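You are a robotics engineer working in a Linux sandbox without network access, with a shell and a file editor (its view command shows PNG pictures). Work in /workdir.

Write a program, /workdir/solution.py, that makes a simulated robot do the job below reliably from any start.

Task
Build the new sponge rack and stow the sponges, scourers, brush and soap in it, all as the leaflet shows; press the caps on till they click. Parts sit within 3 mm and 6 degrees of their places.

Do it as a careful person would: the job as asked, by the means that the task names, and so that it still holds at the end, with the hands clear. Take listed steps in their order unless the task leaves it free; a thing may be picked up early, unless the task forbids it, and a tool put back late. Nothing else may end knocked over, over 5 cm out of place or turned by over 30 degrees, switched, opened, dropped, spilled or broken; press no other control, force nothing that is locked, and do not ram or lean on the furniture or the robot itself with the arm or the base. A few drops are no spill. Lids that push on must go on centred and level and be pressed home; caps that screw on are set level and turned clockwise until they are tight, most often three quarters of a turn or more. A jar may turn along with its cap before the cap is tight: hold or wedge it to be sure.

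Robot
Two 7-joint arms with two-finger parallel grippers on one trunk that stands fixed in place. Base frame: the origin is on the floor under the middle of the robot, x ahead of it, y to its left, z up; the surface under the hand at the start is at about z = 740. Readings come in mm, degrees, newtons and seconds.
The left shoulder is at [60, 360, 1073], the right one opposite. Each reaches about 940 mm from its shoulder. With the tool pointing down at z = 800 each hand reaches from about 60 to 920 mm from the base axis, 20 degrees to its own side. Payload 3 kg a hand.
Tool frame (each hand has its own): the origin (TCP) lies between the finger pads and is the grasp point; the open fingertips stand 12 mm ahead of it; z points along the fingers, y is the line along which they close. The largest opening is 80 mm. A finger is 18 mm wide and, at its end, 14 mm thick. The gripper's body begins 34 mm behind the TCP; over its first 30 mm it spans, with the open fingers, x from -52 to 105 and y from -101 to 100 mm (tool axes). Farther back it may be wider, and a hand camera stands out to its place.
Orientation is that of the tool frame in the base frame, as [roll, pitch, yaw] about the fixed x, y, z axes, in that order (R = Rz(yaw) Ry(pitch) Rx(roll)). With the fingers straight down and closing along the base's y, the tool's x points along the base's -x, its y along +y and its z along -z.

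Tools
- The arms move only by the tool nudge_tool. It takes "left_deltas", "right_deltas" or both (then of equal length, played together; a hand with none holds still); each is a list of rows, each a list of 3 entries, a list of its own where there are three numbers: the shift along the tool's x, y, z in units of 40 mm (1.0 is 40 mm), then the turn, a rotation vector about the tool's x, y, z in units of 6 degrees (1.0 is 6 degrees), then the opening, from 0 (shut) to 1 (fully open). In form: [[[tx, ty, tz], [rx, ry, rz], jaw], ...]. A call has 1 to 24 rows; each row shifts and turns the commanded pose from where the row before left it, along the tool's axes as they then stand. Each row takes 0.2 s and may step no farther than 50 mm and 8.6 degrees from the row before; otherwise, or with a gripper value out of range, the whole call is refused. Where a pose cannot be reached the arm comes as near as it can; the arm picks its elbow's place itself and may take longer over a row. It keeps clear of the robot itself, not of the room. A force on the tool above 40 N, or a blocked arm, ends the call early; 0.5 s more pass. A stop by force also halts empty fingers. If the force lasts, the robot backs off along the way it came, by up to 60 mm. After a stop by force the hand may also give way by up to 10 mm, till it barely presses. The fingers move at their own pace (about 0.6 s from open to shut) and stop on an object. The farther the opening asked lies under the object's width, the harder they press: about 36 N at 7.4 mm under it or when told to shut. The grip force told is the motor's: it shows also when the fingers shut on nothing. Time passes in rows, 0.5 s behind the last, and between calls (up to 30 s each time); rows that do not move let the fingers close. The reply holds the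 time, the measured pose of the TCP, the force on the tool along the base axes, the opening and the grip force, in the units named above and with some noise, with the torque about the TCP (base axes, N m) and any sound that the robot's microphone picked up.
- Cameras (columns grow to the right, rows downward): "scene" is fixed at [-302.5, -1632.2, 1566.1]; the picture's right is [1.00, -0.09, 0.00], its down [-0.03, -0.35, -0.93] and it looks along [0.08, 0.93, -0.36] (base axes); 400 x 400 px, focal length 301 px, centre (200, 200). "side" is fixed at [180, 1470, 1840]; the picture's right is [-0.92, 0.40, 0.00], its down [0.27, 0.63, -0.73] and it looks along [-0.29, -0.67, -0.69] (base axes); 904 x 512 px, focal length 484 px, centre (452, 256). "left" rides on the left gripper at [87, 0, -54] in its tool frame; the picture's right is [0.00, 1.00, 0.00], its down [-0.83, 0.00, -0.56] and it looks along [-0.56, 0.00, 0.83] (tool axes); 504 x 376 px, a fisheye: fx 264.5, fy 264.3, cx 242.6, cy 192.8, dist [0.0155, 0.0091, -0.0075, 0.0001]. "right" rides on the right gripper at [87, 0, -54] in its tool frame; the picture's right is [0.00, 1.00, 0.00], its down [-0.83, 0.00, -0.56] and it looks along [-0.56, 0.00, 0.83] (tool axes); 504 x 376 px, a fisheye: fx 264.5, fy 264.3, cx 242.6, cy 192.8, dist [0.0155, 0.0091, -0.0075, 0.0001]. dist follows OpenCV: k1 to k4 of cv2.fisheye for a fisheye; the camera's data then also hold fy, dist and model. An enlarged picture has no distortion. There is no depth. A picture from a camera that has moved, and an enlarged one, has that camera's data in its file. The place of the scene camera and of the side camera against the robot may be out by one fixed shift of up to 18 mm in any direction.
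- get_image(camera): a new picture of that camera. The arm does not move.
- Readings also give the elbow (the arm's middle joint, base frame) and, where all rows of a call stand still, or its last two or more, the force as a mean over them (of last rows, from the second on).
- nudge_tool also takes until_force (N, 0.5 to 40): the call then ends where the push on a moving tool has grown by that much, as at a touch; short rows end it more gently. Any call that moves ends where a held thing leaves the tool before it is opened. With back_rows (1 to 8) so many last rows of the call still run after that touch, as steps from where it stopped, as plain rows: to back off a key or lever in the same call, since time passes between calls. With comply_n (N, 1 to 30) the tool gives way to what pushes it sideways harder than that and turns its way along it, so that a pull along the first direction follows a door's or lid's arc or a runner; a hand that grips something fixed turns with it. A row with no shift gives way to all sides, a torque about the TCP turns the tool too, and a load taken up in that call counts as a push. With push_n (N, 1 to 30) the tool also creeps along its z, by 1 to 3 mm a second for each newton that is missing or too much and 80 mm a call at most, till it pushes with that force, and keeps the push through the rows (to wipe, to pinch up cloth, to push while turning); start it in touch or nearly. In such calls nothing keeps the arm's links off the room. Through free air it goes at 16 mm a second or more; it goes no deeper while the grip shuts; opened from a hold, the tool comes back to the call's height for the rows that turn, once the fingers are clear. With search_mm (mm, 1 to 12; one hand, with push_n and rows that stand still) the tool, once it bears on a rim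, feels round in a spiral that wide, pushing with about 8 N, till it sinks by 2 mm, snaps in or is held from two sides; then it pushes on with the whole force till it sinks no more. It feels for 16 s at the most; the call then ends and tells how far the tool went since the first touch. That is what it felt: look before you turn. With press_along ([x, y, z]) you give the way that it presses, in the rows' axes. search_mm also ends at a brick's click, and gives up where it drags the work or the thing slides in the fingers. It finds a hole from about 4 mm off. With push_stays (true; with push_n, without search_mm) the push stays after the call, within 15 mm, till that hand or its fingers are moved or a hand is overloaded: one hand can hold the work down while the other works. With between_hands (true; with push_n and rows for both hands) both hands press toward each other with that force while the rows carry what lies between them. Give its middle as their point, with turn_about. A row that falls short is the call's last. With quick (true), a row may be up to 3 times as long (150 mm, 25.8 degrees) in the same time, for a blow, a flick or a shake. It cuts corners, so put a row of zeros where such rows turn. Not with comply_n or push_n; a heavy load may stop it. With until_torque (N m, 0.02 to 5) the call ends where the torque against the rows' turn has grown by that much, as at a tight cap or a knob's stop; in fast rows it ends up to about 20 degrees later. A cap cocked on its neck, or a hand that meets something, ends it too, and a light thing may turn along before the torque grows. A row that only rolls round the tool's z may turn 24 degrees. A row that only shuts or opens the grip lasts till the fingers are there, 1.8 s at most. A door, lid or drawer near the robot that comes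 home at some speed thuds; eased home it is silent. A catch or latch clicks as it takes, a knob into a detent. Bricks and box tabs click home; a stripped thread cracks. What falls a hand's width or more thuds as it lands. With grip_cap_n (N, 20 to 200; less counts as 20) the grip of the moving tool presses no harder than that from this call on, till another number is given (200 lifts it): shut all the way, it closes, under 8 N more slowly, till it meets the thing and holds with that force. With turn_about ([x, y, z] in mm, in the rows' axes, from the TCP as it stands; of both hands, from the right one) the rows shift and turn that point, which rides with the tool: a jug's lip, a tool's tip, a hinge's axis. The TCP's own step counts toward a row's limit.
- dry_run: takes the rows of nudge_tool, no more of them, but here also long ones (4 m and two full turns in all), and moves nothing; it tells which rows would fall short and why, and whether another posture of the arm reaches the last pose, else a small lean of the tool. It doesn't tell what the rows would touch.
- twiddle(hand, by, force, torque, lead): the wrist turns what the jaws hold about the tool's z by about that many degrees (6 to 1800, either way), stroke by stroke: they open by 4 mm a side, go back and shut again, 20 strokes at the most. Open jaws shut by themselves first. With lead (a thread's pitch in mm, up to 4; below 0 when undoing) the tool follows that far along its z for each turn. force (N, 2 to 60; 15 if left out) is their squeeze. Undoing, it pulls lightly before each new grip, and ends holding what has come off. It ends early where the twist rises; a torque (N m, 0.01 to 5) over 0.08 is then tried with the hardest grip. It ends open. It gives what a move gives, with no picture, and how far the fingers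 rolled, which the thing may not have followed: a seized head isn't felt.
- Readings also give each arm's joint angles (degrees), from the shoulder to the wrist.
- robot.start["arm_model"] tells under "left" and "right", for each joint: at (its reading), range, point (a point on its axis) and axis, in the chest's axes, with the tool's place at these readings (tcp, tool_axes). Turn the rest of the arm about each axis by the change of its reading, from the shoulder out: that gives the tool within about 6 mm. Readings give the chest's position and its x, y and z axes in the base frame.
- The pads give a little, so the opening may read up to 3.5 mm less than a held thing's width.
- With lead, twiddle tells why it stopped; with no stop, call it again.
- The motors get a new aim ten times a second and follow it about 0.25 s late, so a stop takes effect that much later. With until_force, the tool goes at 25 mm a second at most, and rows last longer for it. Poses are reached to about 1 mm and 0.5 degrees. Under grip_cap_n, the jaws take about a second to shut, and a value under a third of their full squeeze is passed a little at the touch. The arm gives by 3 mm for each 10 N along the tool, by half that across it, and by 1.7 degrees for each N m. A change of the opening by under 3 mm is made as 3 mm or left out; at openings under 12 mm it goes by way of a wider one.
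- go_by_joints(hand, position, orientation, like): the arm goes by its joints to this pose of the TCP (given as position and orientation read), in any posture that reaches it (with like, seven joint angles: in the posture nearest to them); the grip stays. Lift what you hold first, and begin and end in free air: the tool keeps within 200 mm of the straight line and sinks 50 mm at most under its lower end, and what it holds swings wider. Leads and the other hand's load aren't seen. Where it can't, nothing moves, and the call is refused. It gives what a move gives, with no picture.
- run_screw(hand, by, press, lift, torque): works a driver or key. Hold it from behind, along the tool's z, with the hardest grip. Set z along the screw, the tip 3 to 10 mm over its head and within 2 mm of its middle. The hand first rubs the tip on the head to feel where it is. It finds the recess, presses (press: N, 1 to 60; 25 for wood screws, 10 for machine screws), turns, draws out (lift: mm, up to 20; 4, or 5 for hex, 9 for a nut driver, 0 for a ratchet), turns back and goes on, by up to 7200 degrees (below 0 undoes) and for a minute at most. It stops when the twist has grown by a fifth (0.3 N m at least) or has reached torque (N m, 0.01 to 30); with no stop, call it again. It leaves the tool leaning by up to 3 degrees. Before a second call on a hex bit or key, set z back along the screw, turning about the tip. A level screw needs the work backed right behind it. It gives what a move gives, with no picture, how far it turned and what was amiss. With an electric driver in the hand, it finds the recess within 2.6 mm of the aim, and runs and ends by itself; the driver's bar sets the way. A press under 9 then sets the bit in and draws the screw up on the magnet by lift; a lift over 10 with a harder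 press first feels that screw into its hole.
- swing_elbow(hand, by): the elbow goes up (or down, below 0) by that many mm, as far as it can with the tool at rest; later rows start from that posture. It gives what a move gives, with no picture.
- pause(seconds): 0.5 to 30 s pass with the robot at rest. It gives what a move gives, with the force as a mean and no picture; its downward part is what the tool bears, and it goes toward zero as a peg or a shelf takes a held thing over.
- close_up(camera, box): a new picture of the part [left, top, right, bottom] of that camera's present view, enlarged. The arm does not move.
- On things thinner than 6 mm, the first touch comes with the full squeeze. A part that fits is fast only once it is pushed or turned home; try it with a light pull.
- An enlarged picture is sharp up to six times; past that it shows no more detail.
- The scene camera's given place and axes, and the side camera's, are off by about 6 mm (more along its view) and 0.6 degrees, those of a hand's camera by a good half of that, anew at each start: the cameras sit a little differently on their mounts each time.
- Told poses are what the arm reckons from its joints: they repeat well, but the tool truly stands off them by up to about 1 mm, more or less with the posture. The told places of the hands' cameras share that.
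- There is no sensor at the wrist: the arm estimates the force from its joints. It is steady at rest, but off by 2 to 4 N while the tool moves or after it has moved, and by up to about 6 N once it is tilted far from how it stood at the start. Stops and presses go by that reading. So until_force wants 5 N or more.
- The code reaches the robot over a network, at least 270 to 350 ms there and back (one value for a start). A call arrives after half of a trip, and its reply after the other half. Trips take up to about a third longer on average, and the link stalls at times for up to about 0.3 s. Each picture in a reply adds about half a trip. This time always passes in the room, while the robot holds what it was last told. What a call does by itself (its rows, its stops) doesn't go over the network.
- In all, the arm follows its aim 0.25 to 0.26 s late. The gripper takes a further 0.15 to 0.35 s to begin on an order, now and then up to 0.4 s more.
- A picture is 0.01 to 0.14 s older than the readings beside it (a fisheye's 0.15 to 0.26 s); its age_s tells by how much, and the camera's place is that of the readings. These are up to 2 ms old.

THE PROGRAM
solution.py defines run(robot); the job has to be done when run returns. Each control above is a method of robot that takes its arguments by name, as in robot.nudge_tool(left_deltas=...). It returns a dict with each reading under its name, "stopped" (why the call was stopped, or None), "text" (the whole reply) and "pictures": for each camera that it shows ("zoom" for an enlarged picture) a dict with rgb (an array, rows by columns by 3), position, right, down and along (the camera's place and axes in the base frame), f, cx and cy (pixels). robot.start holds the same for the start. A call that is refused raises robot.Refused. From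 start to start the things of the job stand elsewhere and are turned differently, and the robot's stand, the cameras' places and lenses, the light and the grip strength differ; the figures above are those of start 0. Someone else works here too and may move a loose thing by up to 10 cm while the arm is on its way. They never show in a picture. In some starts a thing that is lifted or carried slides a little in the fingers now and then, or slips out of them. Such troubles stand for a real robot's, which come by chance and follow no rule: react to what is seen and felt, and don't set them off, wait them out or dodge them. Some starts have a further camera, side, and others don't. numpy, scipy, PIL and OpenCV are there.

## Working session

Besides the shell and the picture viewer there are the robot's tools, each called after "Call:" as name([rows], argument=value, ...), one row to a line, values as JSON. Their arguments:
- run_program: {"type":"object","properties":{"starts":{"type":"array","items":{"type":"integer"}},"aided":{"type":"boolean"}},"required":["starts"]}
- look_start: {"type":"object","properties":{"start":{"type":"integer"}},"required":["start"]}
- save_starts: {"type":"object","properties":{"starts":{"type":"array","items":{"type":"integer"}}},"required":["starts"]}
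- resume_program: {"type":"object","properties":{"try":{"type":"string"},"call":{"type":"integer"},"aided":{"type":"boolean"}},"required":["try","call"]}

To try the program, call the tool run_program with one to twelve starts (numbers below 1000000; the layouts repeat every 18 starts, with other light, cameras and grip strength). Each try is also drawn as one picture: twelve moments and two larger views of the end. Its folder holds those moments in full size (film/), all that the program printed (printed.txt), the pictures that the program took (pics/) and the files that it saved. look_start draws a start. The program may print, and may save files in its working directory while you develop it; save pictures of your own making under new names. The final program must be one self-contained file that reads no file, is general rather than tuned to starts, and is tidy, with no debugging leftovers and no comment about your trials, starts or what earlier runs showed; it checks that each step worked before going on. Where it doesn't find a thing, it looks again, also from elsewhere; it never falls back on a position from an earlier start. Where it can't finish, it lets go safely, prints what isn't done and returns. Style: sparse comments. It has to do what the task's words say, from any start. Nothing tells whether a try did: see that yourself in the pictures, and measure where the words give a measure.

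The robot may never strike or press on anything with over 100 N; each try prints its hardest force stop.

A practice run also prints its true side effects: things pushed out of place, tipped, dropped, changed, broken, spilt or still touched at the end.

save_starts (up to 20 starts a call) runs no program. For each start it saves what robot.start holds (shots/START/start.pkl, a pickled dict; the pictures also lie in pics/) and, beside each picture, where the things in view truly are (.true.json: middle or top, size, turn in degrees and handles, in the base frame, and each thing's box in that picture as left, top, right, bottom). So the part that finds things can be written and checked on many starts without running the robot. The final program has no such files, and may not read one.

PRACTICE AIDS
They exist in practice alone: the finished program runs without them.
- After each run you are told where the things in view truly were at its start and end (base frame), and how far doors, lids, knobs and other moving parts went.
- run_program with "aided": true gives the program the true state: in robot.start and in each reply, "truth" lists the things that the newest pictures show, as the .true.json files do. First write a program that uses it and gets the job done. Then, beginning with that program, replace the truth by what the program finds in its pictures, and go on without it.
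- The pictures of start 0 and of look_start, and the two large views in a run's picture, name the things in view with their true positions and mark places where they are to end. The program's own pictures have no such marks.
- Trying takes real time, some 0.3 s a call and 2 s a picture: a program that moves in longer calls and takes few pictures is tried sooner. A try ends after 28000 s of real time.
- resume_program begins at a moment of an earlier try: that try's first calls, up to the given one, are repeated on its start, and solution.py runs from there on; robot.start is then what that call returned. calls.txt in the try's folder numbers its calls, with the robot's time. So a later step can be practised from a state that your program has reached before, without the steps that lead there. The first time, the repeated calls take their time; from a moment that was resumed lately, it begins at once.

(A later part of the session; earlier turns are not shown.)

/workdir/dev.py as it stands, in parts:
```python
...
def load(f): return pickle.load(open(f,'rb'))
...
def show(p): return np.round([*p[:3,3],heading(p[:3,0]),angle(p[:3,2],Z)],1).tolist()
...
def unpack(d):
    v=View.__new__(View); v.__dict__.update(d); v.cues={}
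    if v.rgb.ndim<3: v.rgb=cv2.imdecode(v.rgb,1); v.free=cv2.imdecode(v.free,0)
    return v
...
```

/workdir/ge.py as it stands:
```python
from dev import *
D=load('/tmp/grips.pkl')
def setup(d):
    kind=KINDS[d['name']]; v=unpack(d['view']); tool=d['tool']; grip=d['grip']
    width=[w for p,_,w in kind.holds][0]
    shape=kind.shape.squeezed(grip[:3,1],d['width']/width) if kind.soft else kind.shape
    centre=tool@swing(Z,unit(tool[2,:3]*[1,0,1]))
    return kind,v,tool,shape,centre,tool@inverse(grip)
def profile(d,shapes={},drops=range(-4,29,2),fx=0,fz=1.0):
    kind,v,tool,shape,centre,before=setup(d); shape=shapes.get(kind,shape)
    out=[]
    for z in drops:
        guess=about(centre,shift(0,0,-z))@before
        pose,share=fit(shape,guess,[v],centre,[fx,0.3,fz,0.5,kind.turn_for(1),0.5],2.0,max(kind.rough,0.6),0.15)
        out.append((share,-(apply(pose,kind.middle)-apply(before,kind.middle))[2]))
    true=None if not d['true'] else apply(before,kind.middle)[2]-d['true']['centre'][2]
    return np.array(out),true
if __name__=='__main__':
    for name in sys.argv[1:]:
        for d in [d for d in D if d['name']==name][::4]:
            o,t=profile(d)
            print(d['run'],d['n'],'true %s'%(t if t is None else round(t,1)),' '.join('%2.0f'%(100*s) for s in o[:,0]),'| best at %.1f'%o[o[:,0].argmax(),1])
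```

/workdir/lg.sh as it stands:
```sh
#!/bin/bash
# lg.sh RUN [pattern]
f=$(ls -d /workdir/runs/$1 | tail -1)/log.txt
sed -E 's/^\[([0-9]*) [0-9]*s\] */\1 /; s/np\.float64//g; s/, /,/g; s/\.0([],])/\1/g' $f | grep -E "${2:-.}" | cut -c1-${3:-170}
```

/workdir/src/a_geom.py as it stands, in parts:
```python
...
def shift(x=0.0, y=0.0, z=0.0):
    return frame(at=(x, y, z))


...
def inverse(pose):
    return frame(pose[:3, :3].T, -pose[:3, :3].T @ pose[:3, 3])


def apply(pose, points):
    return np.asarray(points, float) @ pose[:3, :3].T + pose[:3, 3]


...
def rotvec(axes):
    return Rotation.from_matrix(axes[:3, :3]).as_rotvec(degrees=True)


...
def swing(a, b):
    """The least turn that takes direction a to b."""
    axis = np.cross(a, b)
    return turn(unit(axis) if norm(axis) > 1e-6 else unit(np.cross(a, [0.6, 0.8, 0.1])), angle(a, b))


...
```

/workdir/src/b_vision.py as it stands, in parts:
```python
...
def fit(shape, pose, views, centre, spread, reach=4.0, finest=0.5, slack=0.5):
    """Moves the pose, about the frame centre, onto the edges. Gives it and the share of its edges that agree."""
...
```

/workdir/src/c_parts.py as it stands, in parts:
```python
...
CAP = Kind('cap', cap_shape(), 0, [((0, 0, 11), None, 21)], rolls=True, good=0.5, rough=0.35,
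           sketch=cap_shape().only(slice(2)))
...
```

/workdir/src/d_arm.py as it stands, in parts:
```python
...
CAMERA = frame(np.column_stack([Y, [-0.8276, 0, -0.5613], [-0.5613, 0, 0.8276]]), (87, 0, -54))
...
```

View /workdir/v/a.png

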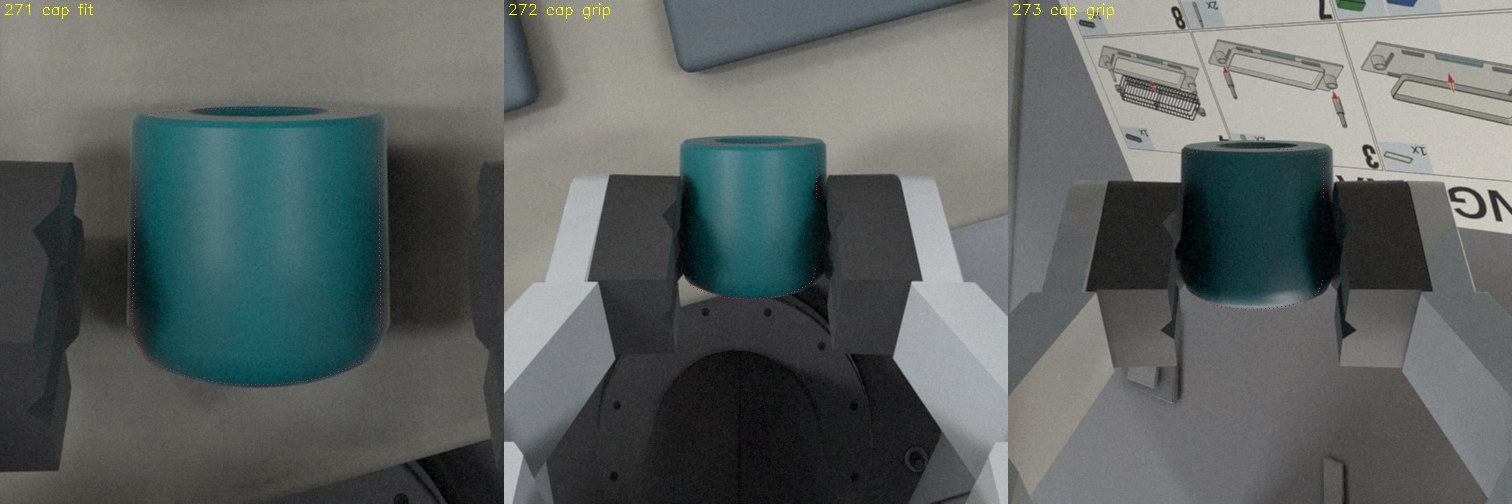

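```bash
cd /workdir && cat gd.py | head -60; cat ge3.py | head -70; cat ex/log.py; cat dev.py
```

```text
# dataset of grip checks
from dev import *
import re
NAME={'drip pan':'drip pan','short post':'short post','tall post':'tall post','cap':'cap','soap':'soap','brush':'pot brush','scourer':'scourer'}
D=[]
for r in sorted(glob.glob('runs/019*')+glob.glob('runs/02*')):
    if not os.path.exists(r+'/joints.txt'): continue
    W={}
    for l in open(r+'/joints.txt'):
        p=l.split(); 
        try: W[int(p[0])]=(p[2],float(p[-2]))
        except: pass
    nominal=None;k=0
    for l in open(r+'/log.txt'):
        if 'picked width' in l: nominal=None;k=0
        m=re.match(r'\[(\d+) .*\]  grip (?:SLID )?(.*?) \[.* f(\d+)$',l)
        if not m: continue
        c,n=int(m[1]),int(m[3])
        if not os.path.exists(f'{r}/t{n:03d}.pkl'): continue
        name,pose,guess,views=load(f'{r}/f{n:03d}.pkl'); v=views[0]
        tool=v['told']@inverse(CAMERA)
        if nominal is None: nominal=inverse(guess)@tool
        T=load(f'{r}/t{n:03d}.pkl'); T=T['things'] if isinstance(T,dict) else T
        kind=KINDS[name]; mid=apply(tool@inverse(nominal),kind.middle)
        t=min(T,key=lambda t:norm(np.array(t['centre'])-mid))
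        if norm(np.array(t['centre'])-mid)>40 or name.split()[-1] not in t['name']: t=None
        w=W[max(q for q in W if q<=c)][1]
        D.append(dict(run=r[5:],n=n,k=k,name=name,grip=nominal,tool=tool,width=w,true=t,view=v,old=pose)); k+=1
pickle.dump(D,open('/tmp/grips.pkl','wb'))
import collections
print(len(D),collections.Counter((d['name'],d['true'] is not None) for d in D)); print(D[0]['true'])
from ge import *
def P2(sh,top): return post_shape(sh,top).rim(ring(7.7,sh),Z)
SH={SHORT_POST:P2(40,72),TALL_POST:P2(84,108)}
def estimate(d,drop=0,lean0=0,touched=False,fx=0,gain=1.15,pen=0.006):
    kind,v,tool,shape,centre,before=setup(d); shape=SH.get(kind,shape)
    nominal=before
    before=about(centre,turn(Y,-lean0)@shift(0,0,drop))@before
    def best(drops,leans,fz,freedom):
        found=[]
        for z,lean in itertools.product(drops,leans):
            guess=about(centre,shift(0,0,-z)@turn(Y,lean))@before
            pose,share=fit(shape,guess,[v],centre,[fx,0.3,fz,0.5,freedom,0.5],2.5,max(kind.rough,0.6),0.15)
            found.append((share*(1-pen*z)/(gain if z or lean else 1),pose))
        return max(found,key=lambda o:o[0])
    limit=min(6-apply(inverse(tool)@before,kind.hull)[:,2].min(),30); sw=kind.turn_for(3)
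    drops=np.arange(0,max(limit,4),3)
    if kind in POSTS:
        share,pose=best((0,),np.arange(-4,5)*sw/2,0,1) if touched else best(drops,(0,),1,0)
    else:
        share,pose=best(drops,(0,),1,kind.turn_for(1))
        if share<kind.good or touched:
            share,pose=max((share,pose),best(drops[:3],{-sw,sw,2*sw,-2*sw},1,sw/2),key=lambda o:o[0])
    true=np.array(d['true']['centre']) if d['true'] else apply(nominal,kind.middle)
    err=apply(inverse(tool),apply(pose,kind.middle))-apply(inverse(tool),true)
    return share,err,tilt(pose),(d['true'] or {}).get('tilt') or 0,tilt(nominal)
def ev(name,drop,lean,step=1,**k):
    R=[(d,estimate(d,drop,lean,**k)) for d in [d for d in D if d['name']==name][::step]]
    E=np.array([r[1] for _,r in R]); bad=[(d['run'][1:].replace('_start','_'),d['n'],round(r[0],2),r[1].round().astype(int).tolist(),round(r[2]),r[3]) for d,r in R if abs(r[1]).max()>3.2 or abs(r[2]-(r[3] if d['true'] and 'scourer' not in name else r[4]))>3]
    print(name,drop,lean,k,'n',len(R),'bad',len(bad),'mean',E.mean(0).round(1),'sd',E.std(0).round(1),'sh',np.percentile([r[0] for _,r in R],[5,50]).round(2),str(bad[:4]).replace('np.float64','').replace(', ',','),flush=True)
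if __name__=='__main__':
  if sys.argv[1]=='a':
    for name in 'short post','tall post':
        ev(name,0,0); ev(name,5,0,2); ev(name,20,0,2); ev(name,0,0,touched=True); ev(name,0,5,2,touched=True)
    for name in 'sponge basket','brush basket','soap','brush':
        ev(name,0,0); ev(name,5,0,2); ev(name,0,4,2)
  else:
    for name in 'red sponge','green sponge','yellow sponge','blue sponge':
        ev(name,0,0); ev(name,0,0,fx=1); ev(name,5,0,2); ev(name,0,6,2)
    for name in 'cap','scourer':
        ev(name,0,0); ev(name,4,0,2)
import pickle, time, traceback
from PIL import Image
LOG=open('log.txt','w'); JLOG=open('joints.txt','w'); TRUTH=[None]; SHOTS=[]; CLOCK=[0,0]
def log(*a): print(f'[{CLOCK[0]} {CLOCK[1]:.0f}s]',*a,file=LOG,flush=True)
def show(p): return np.round([*p[:3,3],heading(p[:3,0]),angle(p[:3,2],Z)],1).tolist()
def pack(v):
    d=dict(v.__dict__); d['cues']={}; d['rgb']=cv2.imencode('.png',v.rgb)[1]; d['free']=cv2.imencode('.png',v.free)[1]; return d
def draw(view,items,label='',spacing=4):
    im=np.clip(255*(view.rgb/230.)**0.8,0,255).astype(np.uint8)
    for shape,pose in items:
        P=apply(pose,shape.points)
        for a,b,s,cue,n in shape.edges(view,pose,spacing):
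            for u in view.project(P[a]+(P[b]-P[a])*s[:,None]): im[int(np.clip(round(u[1]),0,im.shape[0]-1)),int(np.clip(round(u[0]),0,im.shape[1]-1))]=(255,0,60)
    cv2.putText(im,label,(3,14),0,.5,(255,255,0)); return im
def snap(views,kind,pose,label,guess=None):
    n=len(SHOTS); SHOTS.append(label)
    Image.fromarray(np.hstack([draw(v,[(kind.shape,pose)],f'{n} {label}') for v in views])).save(f'f{n:03d}.jpg',quality=88)
    pickle.dump((kind.name,pose,guess,[pack(v) for v in views]),open(f'f{n:03d}.pkl','wb'))
    if TRUTH[0]: pickle.dump(TRUTH[0],open(f't{n:03d}.pkl','wb'))
    return n
def wrap_method(cls,name,after=None,before=None):
    old=getattr(cls,name)
    def new(*a,**k):
        if before: before(*a,**k)
        t=time.process_time()
        try: r=old(*a,**k)
        except Exception as e:
            if not isinstance(e,Trouble) and not getattr(e,'told',0): log('FAILED',traceback.format_exc())
            if not getattr(e,'told',0): log('TROUBLE in',name,e); e.told=1
            raise
        if after: after(r,time.process_time()-t,*a,**k)
        return r
    setattr(cls,name,new)
class Spy:
    def __init__(s,robot): s.r=robot; s.start=robot.start; s.Refused=robot.Refused
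    def __getattr__(s,n):
        def f(**k):
            r=getattr(s.r,n)(**k); CLOCK[0]+=1; CLOCK[1]=r.get('time_s',CLOCK[1])
            side='left' if 'left_deltas' in k or k.get('hand')=='left' else 'right'
            extra={a:b for a,b in r.items() if not a.startswith(('left','right','chest')) and 'times;' not in a and 'so far' not in a and 'stopped in' not in a and a not in('text','pictures','truth','time_s','stopped','taken')}
            if n!='close_up': print(CLOCK[0],n,side,r.get(side+'_position'),r.get(side+'_orientation'),r.get(side+'_joint angles'),r.get(side+'_force'),r.get(side+'_width'),r.get(side+'_grasp_force'),file=JLOG,flush=True)
            if 'truth' in r and n=='close_up': TRUTH[:]=[r['truth']]
            if r.get('stopped') or extra: log('  ',side,str(r['stopped'])[8:80],extra or '',r.get(side+'_position'),r.get(side+'_force'),r.get(side+'_width'))
            return r
        return f
DEPTH=[0]
def inner(*a,**k): DEPTH[0]+=1
def _refine(r,t,s,thing,views,*a,**k):
    DEPTH[0]-=1
    log(' refine',thing.kind.name,show(r[0]),'%.2f'%r[1],np.round(apply(r[0],thing.kind.middle)-thing.centre,1).tolist(),'f%d'%snap(views,thing.kind,r[0],thing.kind.name,thing.pose))
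wrap_method(Scene,'refine',_refine,inner)
def _cand(r,t,s,thing,*a,**k):
    DEPTH[0]-=1; log(' cand',thing.kind.name,[show(p) for p in r[:3]],'%.0fs'%t)
wrap_method(Scene,'candidates',_cand,inner)
_fit=fit; FITS=[]
def fit(shape,pose,views,*a,**k):
    r=_fit(shape,pose,views,*a,**k); FITS.append((shape,views if len(views)<2 else None,r)); del FITS[:-60]
    if not DEPTH[0]:
        kind=[k for k in STOCK+[BASE,LEAFLET] if k.shape is shape]
        if not kind: log(' fit other %.2f'%r[1]); return r
        kind=kind[0]
        log(' fit',kind.name,'%.2f'%r[1],np.round(apply(r[0],kind.middle)-apply(pose,kind.middle),1).tolist(),rotvec(r[0]@inverse(pose)).round(1).tolist(),'f%d'%snap(views,kind,r[0],kind.name+' fit',pose))
    return r
_cg=Job.check_grip
def check_grip(s,*a):
    h=s.hold; before=h.way.arm.pose@inverse(h.way.grip); DEPTH[0]+=1; FITS.clear(); kind=h.thing.kind
    try: _cg(s,*a)
    finally:
        DEPTH[0]-=1
        if FITS:
            p=max((r for _,_,r in FITS),key=lambda r:r[1])[0]; sh=[r[1] for _,_,r in FITS if r[0] is h.thing.pose] or [FITS[0][2][1]]; p=FITS[0][2][0] if h.thing.pose is not None and gap(h.thing.pose,before)[0]<1e-6 else h.thing.pose; k=copy.copy(kind); k.shape=FITS[0][0]
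            if TRUTH[0]:
                T=TRUTH[0]['things'] if isinstance(TRUTH[0],dict) else TRUTH[0]
                t=min(T,key=lambda t:norm(np.array(t['centre'])-h.thing.centre)); a=h.way.arm
                log('  TRUE',t['name'],'in tool',apply(inverse(a.pose),t['centre']).round(1).tolist(),'est',apply(inverse(a.pose),h.thing.centre).round(1).tolist(),t.get('yaw'),t.get('tilt'))
            log(' grip' if gap(h.thing.pose,before)[0]<1e-6 else ' grip SLID',kind.name,np.round(sh,2),'best %.2f'%max(r[1] for _,_,r in FITS),np.round(apply(p,kind.middle)-apply(before,kind.middle),1).tolist(),rotvec(p@inverse(before)).round(1).tolist(),'f%d'%snap(FITS[0][1],k,p,kind.name+' grip',before))
Job.check_grip=check_grip
def _plan(r,t,s,*a):
    thing,w=r
    if not w: return log('NO plan %.0fs'%t)
    T=thing.pose@w.grip; P=w.goal@w.grip
    log('plan',thing.kind.name,w.arm.side,'' if w.final else 'DETOUR','slant %.0f->%.0f'%(angle(T[:3,2],-Z),angle(P[:3,2],-Z)),'yaw %.0f->%.0f'%(heading(T[:3,1])-90,heading(P[:3,1])-90),'grip',w.grip[:3,3].round().tolist(),'open',w.opening,w.parting,'goal',show(w.goal),'%.1fs'%t)
wrap_method(Job,'plan',_plan)
wrap_method(Job,'pick',lambda r,t,s,thing,w,*a:log('picked width',w.arm.width,w.arm.squeeze))
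wrap_method(Job,'release',None,lambda s,arm,*a:log('release',arm.force,'width',arm.width,'thing',show(s.hold.thing.pose) if s.hold else ''))
wrap_method(Job,'make_room',lambda r,t,s:log('make_room',r)); wrap_method(Job,'recover'); wrap_method(Job,'finish'); wrap_method(Job,'leave'); wrap_method(Scene,'measure'); wrap_method(Scene,'rearrange',lambda r,t,s,a,g:log('rearranged',a.side,a.joints.round().tolist()),lambda s,a,g:log('rearrange',a.side,a.joints.round().tolist()))
wrap_method(Job,'press',lambda r,t,s,cap:log('PRESSED',cap in s.clicked))
def state(s):
    return dict(things=[(t.pose,t.placed) for t in [s.base,s.leaflet]+s.stock],mats=s.mats,fixed=s.fixed,clicked=[s.stock.index(t) for t in s.clicked],
      allow=[l.allowance for l in s.slots],slots=[(s.stock.index(l.thing) if l.thing else None,l.tries,l.done) for l in s.slots],active=s.active.side,placings=[l.placings for l in s.slots],clearings=s.clearings,
      arms=[{k:v for k,v in a.__dict__.items() if k not in('robot','reply','lens')} for a in s.arms],lens=[{k:v for k,v in a.lens.items() if k!='rgb'} for a in s.arms],clock=CLOCK[0])
def _adv(s,slot):
    log('== advance',slot.kind.name,slot.tries); pickle.dump(state(s),open('state%d.pkl'%CLOCK[0],'wb'))
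wrap_method(Job,'advance',None,_adv)
wrap_method(Scene,'search',None,lambda s,t:log('SEARCH',t.kind.name))
def _sits(r,t,s,slot,*a):
    if not a: return
    o,h,a=miss(slot.kind,slot.thing.pose,slot.goal); log('SITS' if r else 'MISS',slot.kind.name,o[:2].round(1).tolist(),round(h,1),round(a,1))
wrap_method(Job,'sits',_sits)
wrap_method(Scene,'calibrate',lambda r,t,s,arm,*a:log('cal',arm.side,r[0].round(1).tolist(),'%.2f'%r[1]))
SURVEYS=[]
def _survey(r,t,s,*a):
    pickle.dump(dict(views=[pack(v) for v in r]),open('survey%s.pkl'%(len(SURVEYS) or ''),'wb')); SURVEYS.append(0)
wrap_method(Scene,'survey',_survey)
def _stock(r,t,s):
    d=pickle.load(open('survey.pkl','rb')); d.update(things=[(t.kind.name,t.pose) for t in s.known()],mats=s.mats); pickle.dump(d,open('survey.pkl','wb'))
    log('STOCK',[(t.kind.name,show(t.pose)) for t in s.known()],'mats',[(show(p),h.round().tolist()) for p,h in s.mats],'cpu %.0f'%time.process_time())
wrap_method(Scene,'take_stock',_stock)
import glob,pickle,json,os,sys,time
for _f in sorted(glob.glob('/workdir/src/[a-y]_*.py')): exec(compile(open(_f).read(),_f,'exec'))
from PIL import Image
np.set_printoptions(suppress=True,linewidth=200)
def load(f): return pickle.load(open(f,'rb'))
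def tile(ims,out='v/a.png',cols=4,scale=1):
    ims=[cv2.resize(i,None,fx=scale,fy=scale,interpolation=cv2.INTER_AREA) for i in ims]
    w=max(i.shape[1] for i in ims);h=max(i.shape[0] for i in ims)
    M=np.zeros((h*((len(ims)+cols-1)//cols),w*cols,3),np.uint8)
    for k,i in enumerate(ims): M[(k//cols)*h:(k//cols)*h+i.shape[0],(k%cols)*w:(k%cols)*w+i.shape[1]]=i
    Image.fromarray(M).save(out)
def draw(view,items,label='',spacing=4):
    im=np.clip(255*(view.rgb/230.)**0.8,0,255).astype(np.uint8)
    for shape,pose in items:
        P=apply(pose,shape.points)
        for a,b,s,cue,n in shape.edges(view,pose,spacing):
            for u in view.project(P[a]+(P[b]-P[a])*s[:,None]): im[int(np.clip(round(u[1]),0,im.shape[0]-1)),int(np.clip(round(u[0]),0,im.shape[1]-1))]=(255,0,60)
    cv2.putText(im,label,(3,14),0,.5,(255,255,0)); return im
def show(p): return np.round([*p[:3,3],heading(p[:3,0]),angle(p[:3,2],Z)],1).tolist()
def truth(s):
    things={}
    for f in glob.glob(f'/workdir/shots/{s}/pics/*.true.json'):
        for t in json.load(open(f))['things']: things[(t['name'],tuple(t['centre']))]=t
    return list(things.values())
def unpack(d):
    v=View.__new__(View); v.__dict__.update(d); v.cues={}
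    if v.rgb.ndim<3: v.rgb=cv2.imdecode(v.rgb,1); v.free=cv2.imdecode(v.free,0)
    return v
KINDS={k.name:k for k in STOCK+[BASE,LEAFLET]}
```

```bash
cd /workdir && grep -h -E "plan cap|grip (SLID )?cap|MISS cap|SEARCH cap" runs/02[0-4]*/log.txt /dev/null | head -0; for r in runs/01[6-9]* runs/02[0-4]*; do if grep -qE "plan cap .*slant (3|4)[0-9]" $r/log.txt 2>/dev/null; then echo == $r; ./lg.sh $(basename $r) 'plan cap|grip (SLID )?cap|MISS cap|SEARCH cap' 130 | awk '!/plan/ || !s[$4 $6]++'; fi; done
```

```text
== runs/022_start13
668 plan cap right  slant 15->75 yaw 90->-25 grip [-0,6,13] open 25 27 goal [627.3,247.3,897.7,61.1,0] 1.0s
678 plan cap right  slant 30->60 yaw -269->-268 grip [-0,5,14] open 25 27 goal [626.6,247.2,897.7,-178.9,0] 0.8s
690 grip cap [0.71] best 0.71 [-0.1,0.1,0.2] [-1,0,-0] f185
693 grip cap [0.48] best 0.49 [-0.1,0.1,-1.2] [-1,-0,0] f186
700 grip cap [0.53] best 0.53 [0,-0.2,-0.4] [-1.4,-0.1,0] f187
707 grip cap [0.51] best 0.52 [-0,-0.1,-0.4] [-1.3,-0,0] f188
714 grip cap [0.49] best 0.53 [-0,-0.1,-0.4] [-1.1,-0,0] f189
721 grip cap [0.52] best 0.53 [-0,-0.1,-0.3] [-1.3,-0,0] f190
741 SEARCH cap
757 plan cap right DETOUR slant 15->55 yaw 89->-180 grip [0,2,3] open 29 27 goal [415.8,108.2,765.7,90,110] 23.2s
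777 grip cap [0.53] best 0.53 [-0.1,-0.2,0.6] [-3.1,0.1,-0] f200
779 grip cap [0.72] best 0.75 [0,-0.1,-0.5] [-0,-2.8,-0] f201
788 plan cap left  slant 5->105 yaw 0->-104 grip [0,6,9] open 34 27 goal [626.6,246.7,897.8,-13.9,0] 2.4s
798 plan cap left  slant 0->90 yaw 1->-93 grip [0,6,11] open 34 27 goal [627.1,246.6,897.9,1.1,0] 0.7s
811 grip cap [0.68] best 0.68 [-0.6,-0,0.5] [-0,1.6,-0.1] f208
814 grip SLID cap [0.89] best 0.89 [0.1,1.5,-1.9] [1.7,-0.1,0] f209
881 grip cap [0.64] best 0.65 [-0.1,-0,0] [-0.6,0.3,0] f226
883 grip cap [0.93] best 0.93 [-0.1,-0.1,-0.8] [-2.3,0.1,-0] f227
892 plan cap right  slant 5->105 yaw 90->-104 grip [3,5,9] open 34 27 goal [632.5,-21.2,897.5,-163.9,0] 1.9s
900 plan cap right  slant 0->90 yaw -270->-94 grip [3,5,11] open 34 27 goal [632.1,-21,897.6,-148.9,0] 2.0s
912 grip cap [0.63] best 0.63 [-0.2,-0.1,-0.1] [0.2,0,0] f237
915 grip cap [0.63] best 0.63 [0.1,0.2,0.9] [0,-0,-0] f238
== runs/022_start22
736 plan cap right  slant 15->75 yaw -194->-198 grip [1,8,13] open 34 27 goal [569.5,224.5,898,76,0] 1.0s
748 plan cap right  slant 45->45 yaw -194->-222 grip [-0,4,15] open 25 27 goal [569.8,223.7,897.8,-134,0] 1.3s
760 grip cap [0.97] best 0.97 [0.3,-0.2,0.2] [-0.4,-1.4,-0.1] f215
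763 grip cap [0.83] best 0.83 [-0.2,0.2,-0.1] [1.5,1.7,0] f216
783 plan cap right  slant 30->30 yaw 85->-269 grip [0,2,14] open 25 27 goal [575.1,-43,898.1,1,0] 1.8s
805 grip cap [0.78] best 0.78 [0.2,0.3,0.3] [1.1,0.1,-0] f228
808 grip cap [0.76] best 0.76 [0.1,0.5,0.2] [1.5,0.3,-0] f229
== runs/023_start15
286 grip cap [0.88] best 0.89 [-0.5,-0.2,1] [-0.1,1,0.1] f52
289 grip cap [1.] best 1.00 [0.9,0,1] [0,-2,-0] f53
742 plan cap left  slant 45->45 yaw -90->-93 grip [-2,-4,15] open 29 27 goal [587.3,295.2,898,-153.2,0] 0.9s
751 plan cap left  slant 0->90 yaw -90->-93 grip [-3,-5,11] open 34 27 goal [587.4,295,898,-153.2,0] 0.7s
763 grip cap [0.78] best 0.78 [-0.2,0.1,-0] [0.1,0.4,0] f215
766 grip cap [0.86] best 0.86 [-0.1,0.5,-1] [1.7,-0.1,-0] f216
789 plan cap right  slant 19->30 yaw 1->-0 grip [6,0,21] open 49 27 goal [572.4,27.4,897.9,-3.2,0] 1.7s
800 plan cap left  slant 14->0 yaw -35->-34 grip [-0,0,23] open 41 27 goal [571.6,26.7,897.2,-3.2,0] 1.7s
821 plan cap left  slant 0->0 yaw -95->-93 grip [0,0,16] open 29 27 goal [572.8,27,897.9,-3.2,0] 0.4s
833 grip cap [0.92] best 0.92 [0.1,0,0.2] [-0.3,-0.8,0] f231
835 grip cap [0.94] best 0.94 [0,0.6,-0] [0,0,-0] f232
== runs/023_start34
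746 plan cap right  slant 30->60 yaw -269->-209 grip [1,5,14] open 29 27 goal [516.4,226.4,898.3,-103.9,0] 1.2s
758 plan cap left  slant 0->90 yaw -89->-251 grip [1,6,11] open 29 27 goal [516.4,226.7,898,31.1,0] 2.4s
775 grip cap [0.78] best 0.78 [0.1,-0,0.5] [-0.9,-0,0] f209
779 grip cap [0.86] best 0.86 [-0.2,0.6,0.2] [2.2,0.7,0] f210
802 plan cap right  slant 15->15 yaw 0->-59 grip [1,0,16] open 29 27 goal [521,-42.1,898.2,-58.9,0] 2.0s
826 grip cap [0.6] best 0.60 [-0.2,0.2,-0] [0.1,0.4,-0] f221
828 grip cap [0.95] best 0.95 [0,0.1,0.3] [0,0.1,-0] f222
== runs/024_start36
852 plan cap right  slant 15->15 yaw 45->79 grip [-1,-1,16] open 29 27 goal [560,278.1,897.9,33.5,0] 3.0s
876 grip cap [0.58] best 0.58 [0.1,0.2,0.4] [1.7,-1.7,0] f256
878 grip cap [0.74] best 0.74 [-0.1,0.2,0.7] [1.9,-0.3,0] f257
906 plan cap right  slant 45->45 yaw -100->-232 grip [-1,9,15] open 29 27 goal [578.2,9.2,897.8,-146.5,0] 0.9s
930 grip cap [0.84] best 0.84 [0.1,0.2,-0.5] [1.8,-0.3,0] f269
934 grip cap [0.74] best 0.74 [0,-0,-0.2] [-0.3,-0.2,0] f270
== runs/024_start38
811 plan cap right  slant 15->15 yaw 41->88 grip [-1,-1,16] open 41 27 goal [581.7,276.4,898,42.5,0] 3.2s
833 grip cap [0.75] best 0.75 [0.1,0.2,0.3] [1.2,-1.3,0] f228
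835 grip cap [0.82] best 0.82 [-0.1,0.2,0.6] [1.4,-0,0] f229
862 plan cap right  slant 45->45 yaw -89->-241 grip [9,-2,15] open 29 27 goal [570.5,9.3,898.1,-47.5,0] 1.5s
887 grip cap [0.92] best 0.92 [0.1,0.1,-0.5] [0.9,-0,-0] f240
890 grip SLID cap [0.69] best 0.69 [0.2,0.4,-1.3] [3.1,-1.9,0] f241
== runs/024_start40
976 plan cap right  slant 45->45 yaw -194->-39 grip [11,1,17] open 34 27 goal [570.2,224.2,897.9,135.9,0] 1.5s
1006 grip SLID cap [0.84] best 0.84 [0.2,-0.2,-3.2] [-0.3,-0.9,-0] f272
1009 grip cap [0.68] best 0.68 [0.1,0.1,-0.1] [-0.1,-0.2,0.1] f273
1021 SEARCH cap
1042 MISS cap [-31.8,-4.4] 170.5 180.0
== runs/024_start45
252 grip cap [0.84] best 0.84 [-0,-0,0.3] [-0.3,0,-0] f38
255 grip cap [0.88] best 0.88 [0.1,0.3,0.5] [1.7,-0,-0.1] f39
861 plan cap left  slant 45->45 yaw -90->-90 grip [2,-6,13] open 29 27 goal [511,347.4,898.1,164.9,0] 0.6s
881 grip cap [0.9] best 0.95 [0,-0.1,-0.5] [-0.6,-0,-0] f250
883 grip cap [0.59] best 0.59 [-0,-0.1,-0.2] [-1.1,-0,-0] f251
904 plan cap left  slant 0->0 yaw -58->-60 grip [0,0,16] open 29 27 goal [511.6,79.3,898.3,-0.1,0] 1.0s
926 grip cap [0.85] best 0.85 [-0,-0.1,0.2] [-1,-0.5,0] f262
928 grip cap [0.92] best 0.92 [0,-0,-0.1] [-0.1,-0,-0] f263
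```

```bash
cd /workdir && cat src/d_arm.py; grep -n -A14 "def pads_shape\|def finger_boxes\|^HAND\|^CAMERA" src/a_geom.py src/b_vision.py | cut -c1-170 | head -70
```

```text
# ---------------------------------------------------------------- the arms

OPEN, HIGH = 80.0, 1100.0
CAMERA = frame(np.column_stack([Y, [-0.8276, 0, -0.5613], [-0.5613, 0, 0.8276]]), (87, 0, -54))
PICTURE = np.array([504, 376])
HAND = np.array([((-25, 25), (-103, 103), (-112, -34)), ((-53, -24), (-19, 19), (-84, -43)),
                 ((25, 80), (-12, 12), (-98, -66)), ((74, 100), (-23, 23), (-84, -46)),
                 ((100, 115), (-23, 23), (-78, -52)), ((-47, 47), (-47, 47), (-280, -107)),
                 ((-20, 20), (-103, 103), (-160, -107))], float)


def finger_boxes(opening):
    parts = ((9, 0, 14, -6, 12), (10, 8, 20, -15, -6), (11, 12, 26, -36, -15))
    return np.array([((-x, x), sorted((s * (opening / 2 + y0), s * (opening / 2 + y1))), (z0, z1))
                     for s in (1, -1) for x, y0, y1, z0, z1 in parts])


def pads_shape(opening):
    line = np.array([(9.3, 1, 8.85), (9.3, 9.8, 8.85), (9.3, 9.8, -5.9), (9.3, 8.4, -5.9), (-9.3, 8.4, -5.9), (-9.3, 1, -5.9)])
    line[:, 1] += opening / 2
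    return Shape().rim(line[::-1], cue='dark').rim(line * [1, -1, 1], cue='dark')


class Arm:
    def __init__(self, robot, side):
        self.robot, self.side = robot, side
        self.sign = 1 if side == 'left' else -1
        model = robot.start['arm_model'][side]
        chest = frame(np.transpose(robot.start['chest axes']), robot.start['chest position'])
        self.zero, self.limits = np.array(model['at']), np.array(model['range'])
        self.pivots = apply(chest, model['point'])
        self.axes = np.array(model['axis']) @ chest[:3, :3].T
        self.tcp = chest @ frame(np.transpose(model['tool_axes']), model['tcp'])
        self.shoulder = self.pivots[0]
        self.lens = robot.start['pictures'][side]
        self.mount = np.eye(4)
        self.heard = ''
        self.read(robot.start)
        self.aim = self.pose.copy()
        self.jaw = OPEN

    def read(self, reply):
        position, angles, force, width, joints = (
            reply[f'{self.side}_{name}'] for name in ('position', 'orientation', 'force', 'width', 'joint angles'))
        self.pose = frame(Rotation.from_euler('xyz', angles, degrees=True).as_matrix(), position)
        self.force, self.width, self.joints, self.reply = np.array(force), width, np.array(joints), reply
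        self.squeeze = reply[f'{self.side}_grasp_force']
        self.heard += str(reply.get('heard', ''))

    def call(self, control, **arguments):
        try:
            return getattr(self.robot, control)(**arguments)
        except self.robot.Refused as refusal:
            self.aim = self.pose.copy()
            raise Trouble(f'{control} was refused: {refusal}') from None

    def chain(self, joints):
        """The tool's pose, and each joint's pivot and axis."""
        turns = Rotation.from_rotvec(self.axes * (joints - self.zero)[:, None], degrees=True).as_matrix()
        axes, at, pivots, spins = np.eye(3), np.zeros(3), np.empty((7, 3)), np.empty((7, 3))
        for k, step in enumerate(turns):
            pivots[k], spins[k] = axes @ self.pivots[k] + at, axes @ self.axes[k]
            axes = axes @ step
            at = pivots[k] - axes @ self.pivots[k]
        return frame(axes, at) @ self.tcp, pivots, spins

    def reach(self, goal, joints, rounds=8, margin=3, eased=0):
        """Joint angles for the goal, by the least motion from these, or None."""
        low, high = self.limits[:, 0] + margin, self.limits[:, 1] - margin
        low[3] += 18
        low, high = np.minimum(low, joints), np.maximum(high, joints)
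        for k in range(rounds):
            pose, pivots, axes = self.chain(joints)
            error = np.append((goal[:3, 3] - pose[:3, 3]) / 300, np.radians(rotvec(goal[:3, :3] @ pose[:3, :3].T)))
            if k and norm(error) < 0.004:
                return joints
            jacobian = np.vstack([np.cross(axes, pose[:3, 3] - pivots).T / 300, axes.T])
            pseudo = jacobian.T @ np.linalg.inv(jacobian @ jacobian.T + 1e-4 * np.eye(6))
            ease = (self.zero - joints) * [1, 1, 1, 1, 1, 1, 0] * (0.1 if k < eased else 0)
            step = np.degrees(pseudo @ error) + ease - pseudo @ jacobian @ ease
            joints = np.clip(joints + step / max(1, abs(step).max() / 20), low, high)
        return None

    def posture(self, goal):
        """Joint angles for the goal, wherever the arm comes from, or None."""
        if norm(apply(goal, -210 * Z) - self.shoulder) > 800:
            return None
        bearing = heading(goal[:3, 3] - self.shoulder)
        swung = wrap(bearing - heading(self.tcp[:3, 3] - self.shoulder))
        roll = wrap(heading(goal[:3, 1]) - heading(self.tcp[:3, 1]) - swung)
        seed = self.zero + [swung * np.sign(self.axes[0, 2]), 0, 0, 0, 0, 0, roll * np.sign(self.axes[6, 2])]
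        middle = self.limits[6].mean()
        seed[6] = middle + np.clip(wrap(seed[6] - middle), -150, 150)
        return self.reach(goal, seed, 20, 7, 5)

    def aloft(self, tool):
        """A pose high above that one, at an easy reach."""
        way = (tool[:3, 3] - self.shoulder) * [1, 1, 0]
        spot = self.shoulder * [1, 1, 0] + unit(way) * np.clip(norm(way), 380, 520) + HIGH * Z
        return tool_down(spot, heading(tool[:3, 1]) - 90)

    def crowding(self, tool):
        """By how much the wrist comes nearer to the other arm's shoulder than is sure to be possible."""
        wrist = apply(tool, -207 * Z)[:2]
        wrist += 88 * unit(self.shoulder[:2] - wrist)
        return max(0, 275 - norm(wrist - self.shoulder[:2] * [1, -1]))

    def balls(self, joints):
        """Centres and radii of balls that hold the wrist and the forearm."""
        _, pivots, axes = self.chain(joints)
        wrist, elbow = pivots[5], pivots[3]
        centres = [wrist + axes[5] * k for k in (-55, 0, 55)] + [wrist + (elbow - wrist) * k for k in (0.3, 0.6, 1)]
        return np.array(centres), np.array([66, 72, 66, 85, 75, 75])

    def send(self, poses, **options):
        """Plays the poses as rows; tells whether all of them ran."""
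        for k in range(0, len(poses), 24):
            rows = []
            for pose in poses[k:k + 24]:
                step = inverse(self.aim) @ pose
                rows.append([(step[:3, 3] / 40).tolist(), (rotvec(step) / 6).tolist(), self.jaw / OPEN])
                self.aim = pose
            self.read(self.call('nudge_tool', **{f'{self.side}_deltas': rows}, **options))
            if self.reply['stopped']:
                self.aim = self.pose.copy()
                return False
        return True

    def follow(self, poses, stride=30.0, **options):
        rows = [row for a, b in zip([self.aim] + poses, poses) for row in between(a, b, stride)]
        width = self.width
        if self.send(rows, **options):
            return True
        if 'left the tool' not in self.reply['stopped'] or abs(self.width - width) > 1.5:
            return False
        done = np.argmin([np.dot(gap(self.pose, row), (1, 4)) for row in rows]) + 1    # a light squeeze was taken for none
        return self.follow(rows[done:], stride, **options)

    def go(self, *poses, stride=30.0):
        """Moves through free air and makes sure of getting there."""
        poses = list(poses)
        for _ in range(3):
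            if not self.follow(poses, stride):
                raise Trouble(f'the {self.side} arm was stopped: {self.reply["stopped"]}')
            far, twisted = gap(self.pose, self.aim)
            if far < 2 and twisted < 1:
                return
            self.aim, poses = self.pose.copy(), poses[-1:]
        if far > 4 or twisted > 2:
            raise Trouble(f'the {self.side} arm fell short')

    def rejoin(self, goal):
        """Goes to the goal by the joints, into the usual posture."""
        angles = Rotation.from_matrix(goal[:3, :3]).as_euler('xyz', degrees=True)
        usual = self.posture(goal)
        self.read(self.call('go_by_joints', hand=self.side, position=goal[:3, 3].tolist(), orientation=angles.tolist(),
                            like=(self.zero if usual is None else usual).tolist()))
        self.aim = self.pose.copy()

    def feel(self, goal, force=7.0, stride=3.0):
        """Moves slowly to the goal; tells whether it got there without a touch."""
        return self.follow([goal], stride, until_force=force)

    def grip(self, opening, force=200):
        self.jaw = float(np.clip(opening, 0, OPEN))
        for _ in range(3):
            if self.send([self.aim] * 3, grip_cap_n=force):
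                return

    def zoom(self, low, high, distance=400.0):
        reply = self.call('close_up', camera=self.side, box=[int(n) for n in (*low, *high)])
        return View(reply['pictures']['zoom'], self.mount, distance)

    def look(self, points, margin=8.0, hide_fingers=True, sharp=False):
        """An enlarged picture of the place where the points are."""
        local = apply(inverse(self.pose @ CAMERA @ self.mount), points)
        sideways = norm(local[:, :2]) + 1e-9
        off = np.arctan2(sideways, local[:, 2])
        bent = off * (1 + np.polyval([*self.lens['dist'][::-1], 0], off ** 2))
        pixels = local[:, :2] * (bent / sideways * self.lens['f'])[:, None] + [self.lens['cx'], self.lens['cy']]
        pad = margin * self.lens['f'] / norm(local).min()
        low, high = pixels.min(0) - pad, pixels.max(0) + pad
        grow = np.maximum(70 - (high - low), 0) / 2
        low, high = (np.clip(corner, 8, PICTURE - 8).round() for corner in (low - grow, high + grow))
        if (high - low).min() < 30:
            raise Trouble(f'the {self.side} camera does not face its mark')
        view = self.zoom(low, high, max(local[:, 2].mean(), 60))
        if sharp:
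            size = (high - low) * 0.53
            corners = box(*np.transpose([low, high - size]), (0,))[:, :2]
            view.sharpen([self.zoom(corner, corner + size) for corner in corners])
        if hide_fingers:
            boxes = np.append(finger_boxes(self.width), [((-25, 25), (-70, 70), (-50, -34))], 0) + [-0.7, 0.7]
            for sides in boxes:
                view.hide(apply(view.told @ inverse(CAMERA), box(*sides)))
        return view


def between(a, b, stride, twist=7.0):
    far, twisted = gap(a, b)
    count = int(max(1, np.ceil(far / stride - 0.01), np.ceil(twisted / twist - 0.01)))
    spin = rotvec(inverse(a) @ b)
    return [frame((a @ turn(spin * t))[:3, :3], a[:3, 3] + (b - a)[:3, 3] * t) for t in np.arange(1, count + 1) / count]


def sweep(a, b, pivot, long_way=False):
    """Poses from a to b on an arc round the pivot, turning about the vertical the short or the long way."""
    _, _, z, w = Rotation.from_matrix(b[:3, :3] @ a[:3, :3].T).as_quat()
    yaw = wrap(2 * np.degrees(np.arctan2(z, w)))
    yaw -= long_way * np.copysign(360, yaw)
    lean = rotvec(inverse(a) @ turn(Z, -yaw) @ b)
    ends = [np.array([norm((p[:3, 3] - pivot)[:2]), heading(p[:3, 3] - pivot), p[2, 3]]) for p in (a, b)]
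    count = int(max(1, np.ceil(gap(a, b)[0] / 27), np.ceil(np.hypot(yaw, norm(lean)) / 6.8)))
    poses = []
    for t in np.arange(1, count + 1) / count:
        radius, bearing, height = ends[0] + (ends[1] - ends[0]) * t
        at = apply(flat(*pivot[:2], height, bearing), radius * X)
        poses.append(frame((turn(Z, yaw * t) @ a @ turn(lean * t))[:3, :3], at))
    return poses


class Space:
    """What is in the arms' way, as a cloud of points above a floor."""

    FAR = 25.0

    def __init__(self, clouds=(), floor=TABLE):
        self.points, self.floor = np.vstack([np.zeros((0, 3)), *clouds]), floor
        self.tree = cKDTree(self.points)

    def clearance(self, pose, boxes):
        """How far the boxes, given in that frame, stay from everything."""
        middles, halves = boxes.mean(2), np.diff(boxes)[..., 0] / 2
        centres = apply(pose, middles)
        least = min(self.FAR, (centres[:, 2] - halves @ abs(pose[2, :3])).min() - self.floor)
        for middle, half, near in zip(middles, halves, self.tree.query_ball_point(centres, norm(halves) + self.FAR)):
            if near:
                least = min(least, (abs((self.points[near] - pose[:3, 3]) @ pose[:3, :3] - middle) - half).max(1).min())
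        return least

    def room(self, tool, opening, load=None):
        """The least clearance of the fingers, the hand and its load, a (kind, grip)."""
        least = self.clearance(tool, np.append(finger_boxes(opening), HAND, 0))
        if load:
            kind, grip = load
            least = min(least, self.clearance(tool @ inverse(grip), np.column_stack([kind.low, kind.high])[None]))
        return least

    def spares(self, arm, joints):
        """Whether the arm keeps off the table, the things and the other arm's shoulder."""
        centres, radii = arm.balls(joints)
        room = np.minimum(centres[:, 2] - TABLE - 12, self.tree.query(centres, distance_upper_bound=99)[0]) - radii
        return room.min() > 8 and norm((centres[1] - arm.shoulder * [1, -1, 1])[:2]) > 235

    def trace(self, arm, joints, poses):
        """The joint angles after following the poses, or None if the arm can't."""
        for pose in poses:
            joints = arm.reach(pose, joints)
            if joints is None or not self.spares(arm, joints):
                return None
        return joints

    def route(self, arm, start, joints, goal, opening, load=None):
        """A clear way from start to goal, up, across and down. Gives its poses and, from joint angles, the last ones."""
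        first, last = (min(14, self.room(pose, opening, load)) - 1 for pose in (start, goal))
        for long_way in False, True:
            for height in min(start[2, 3], goal[2, 3]) + np.array([0, 35, 70, 110, 160, 220, 290]):
                a, b = (raised(p, max(height - p[2, 3], 0)) for p in (start, goal))
                legs = between(start, a, 30), sweep(a, b, arm.shoulder, long_way), between(b, goal, 30)
                if any(self.room(p, opening, load) < needed for leg, needed in zip(legs, (first, 13, last)) for p in leg):
                    continue
                poses = sum(legs, [])
                if joints is None:
                    return poses, None
                end = self.trace(arm, joints, poses)
                if end is not None:
                    return poses, end
        return None
```

```bash
cd /workdir && cat > t28.py <<'E'
from dev import *
r='runs/024_start40'
for n in (271,272,273):
    name,pose,guess,views=load(f'{r}/f{n:03d}.pkl'); v=unpack(views[0]); tool=v.told@inverse(CAMERA)
    T=load(f'{r}/t{n:03d}.pkl'); T=T['things'] if isinstance(T,dict) else T
    print(n,[(t['name'],apply(inverse(tool),t['centre']).round(1).tolist(),t['centre']) for t in T if 'cap' in t['name']], 'guess',apply(inverse(tool)@guess,CAP.middle).round(1), show(tool))
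    if n==272: g0=inverse(tool)@guess; down=inverse(tool)[:3,:3]@-Z
    if n>271:
        for d in (-3,-1.5,0,1.5,3,4.5,6):
            g=tool@shift(*d*down)@g0
            c=tool@swing(Z,-down)
            out=[]
            for fx in (0,1):
                p,s=fit(CAP.shape,g,[v],c,[fx,0.3,0,0.5,4,0.5],2.5,0.6,0.15)
                out.append((round(s,2),apply(inverse(tool)@p,CAP.middle).round(1).tolist(),rotvec(inverse(g)@p).round(1).tolist()))
            print('   ',d,out)
E
python t28.py | sed 's/np.float64//g'; sed -n '/^99[89] /,/^1016 /p' runs/024_start40/joints.txt | awk '{print $1,$4,$5,$6,$17,$18,$19,$20,$21}'
```

```text
271 [] guess [-2.7 -2.8 10.9] [314.3, -91.5, 759.0, -13.5, 134.8]
272 [] guess [-3.  -1.  10.4] [314.4, -89.3, 804.8, -13.8, 135.2]
    -3 [((0.49), [-0.6, -0.9, 8.3], [0.2, -1.9, 0.1]), ((0.8), [-0.1, -0.8, 9.4], [-0.3, 3.4, -0.1])]
    -1.5 [((0.5), [-1.6, -0.9, 9.4], [0.1, -1.7, 0.1]), ((0.9), [-0.7, -0.8, 10.4], [0.0, -1.0, 0.1])]
    0 [((0.59), [-2.7, -1.0, 10.5], [0.1, -1.7, 0.0]), ((0.85), [-2.5, -0.8, 11.1], [-0.2, 1.5, -0.0])]
    1.5 [((0.65), [-3.7, -0.9, 11.6], [0.1, -1.9, 0.1]), ((0.86), [-3.7, -0.9, 11.9], [-0.1, 0.8, 0.0])]
    3 [((0.73), [-4.8, -0.9, 12.6], [0.0, -1.2, 0.1]), ((0.85), [-4.9, -0.9, 12.8], [-0.1, 0.1, 0.0])]
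    4.5 [((0.83), [-6.1, -0.9, 13.6], [-0.1, -0.1, 0.0]), ((0.78), [-6.1, -0.9, 13.6], [-0.0, -0.1, 0.1])]
    6 [((0.75), [-7.4, -1.0, 14.5], [-0.1, 0.8, 0.0]), ((0.77), [-7.4, -0.9, 14.4], [-0.0, -0.2, 0.1])]
273 [] guess [-5.1 -0.8 12.8] [560.8, 232.4, 958.0, 141.3, 134.0]
    -3 [((0.31), [-0.7, -0.9, 8.3], [0.1, -1.3, 0.0]), ((0.39), [-0.6, -0.9, 8.5], [0.0, -0.1, -0.0])]
    -1.5 [((0.37), [-1.8, -0.9, 9.4], [0.1, -0.8, 0.0]), ((0.59), [-1.3, -0.9, 10.1], [-0.1, 1.0, -0.0])]
    0 [((0.4), [-2.9, -0.9, 10.4], [0.0, -0.4, 0.0]), ((0.64), [-2.4, -0.9, 11.0], [-0.1, 0.9, 0.0])]
    1.5 [((0.57), [-3.7, -1.0, 11.6], [0.1, -1.5, 0.1]), ((0.66), [-3.7, -0.9, 11.9], [-0.0, 0.4, -0.0])]
    3 [((0.57), [-4.9, -1.0, 12.6], [0.1, -1.1, 0.0]), ((0.7), [-5.0, -1.0, 12.8], [-0.1, 1.0, -0.0])]
    4.5 [((0.6), [-6.0, -1.0, 13.6], [0.0, -0.6, 0.0]), ((0.63), [-6.1, -1.0, 13.8], [-0.2, 1.8, -0.0])]
    6 [((0.66), [-7.3, -1.1, 14.6], [-0.0, 0.4, -0.1]), ((0.65), [-7.4, -1.1, 14.6], [-0.1, 1.3, -0.1])]
998 [313.3, -89.4, 805.5] [2.2, -1.5, 0.1] 33.7 0.0
999 [313.8, -90.5, 760.3] [1.2, -1.9, 0.0] 33.7 0.0
1001 [313.4, -90.0, 760.5] [1.1, -2.1, 0.4] 21.1 19.4
1002 [313.2, -89.7, 764.2] [1.9, -1.9, 0.0] 21.1 19.5
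1003 [313.2, -89.7, 764.2] [1.7, -1.9, -0.1] 20.7 24.8
1004 [313.4, -89.9, 804.4] [2.3, -2.0, -1.4] 20.7 25.0
1005 [313.6, -88.1, 806.2] [2.2, -1.9, -0.7] 20.7 25.1
1007 [475.4, 116.0, 966.9] [1.8, -2.1, -0.7] 20.7 24.7
1008 [559.1, 232.6, 959.1] [2.9, -1.1, -0.7] 20.7 24.1
1010 [559.1, 232.6, 954.0] [2.3, -1.7, -0.7] 20.7 24.7
1011 [559.4, 232.8, 929.6] [2.6, -1.7, -1.2] 20.7 24.7
1012 [559.2, 233.2, 924.4] [2.3, -1.9, -0.8] 20.7 24.7
1013 [558.5, 234.5, 917.1] [1.6, -1.2, 7.4] 20.7 24.2
1014 [558.4, 234.5, 917.1] [1.9, -1.8, -0.9] 26.9 0.0
1015 [558.4, 233.3, 932.2] [2.3, -0.5, -1.2] 26.9 0.1
1016 [558.2, 233.4, 976.3] [2.5, -1.6, -1.1] 26.9 0.0
```

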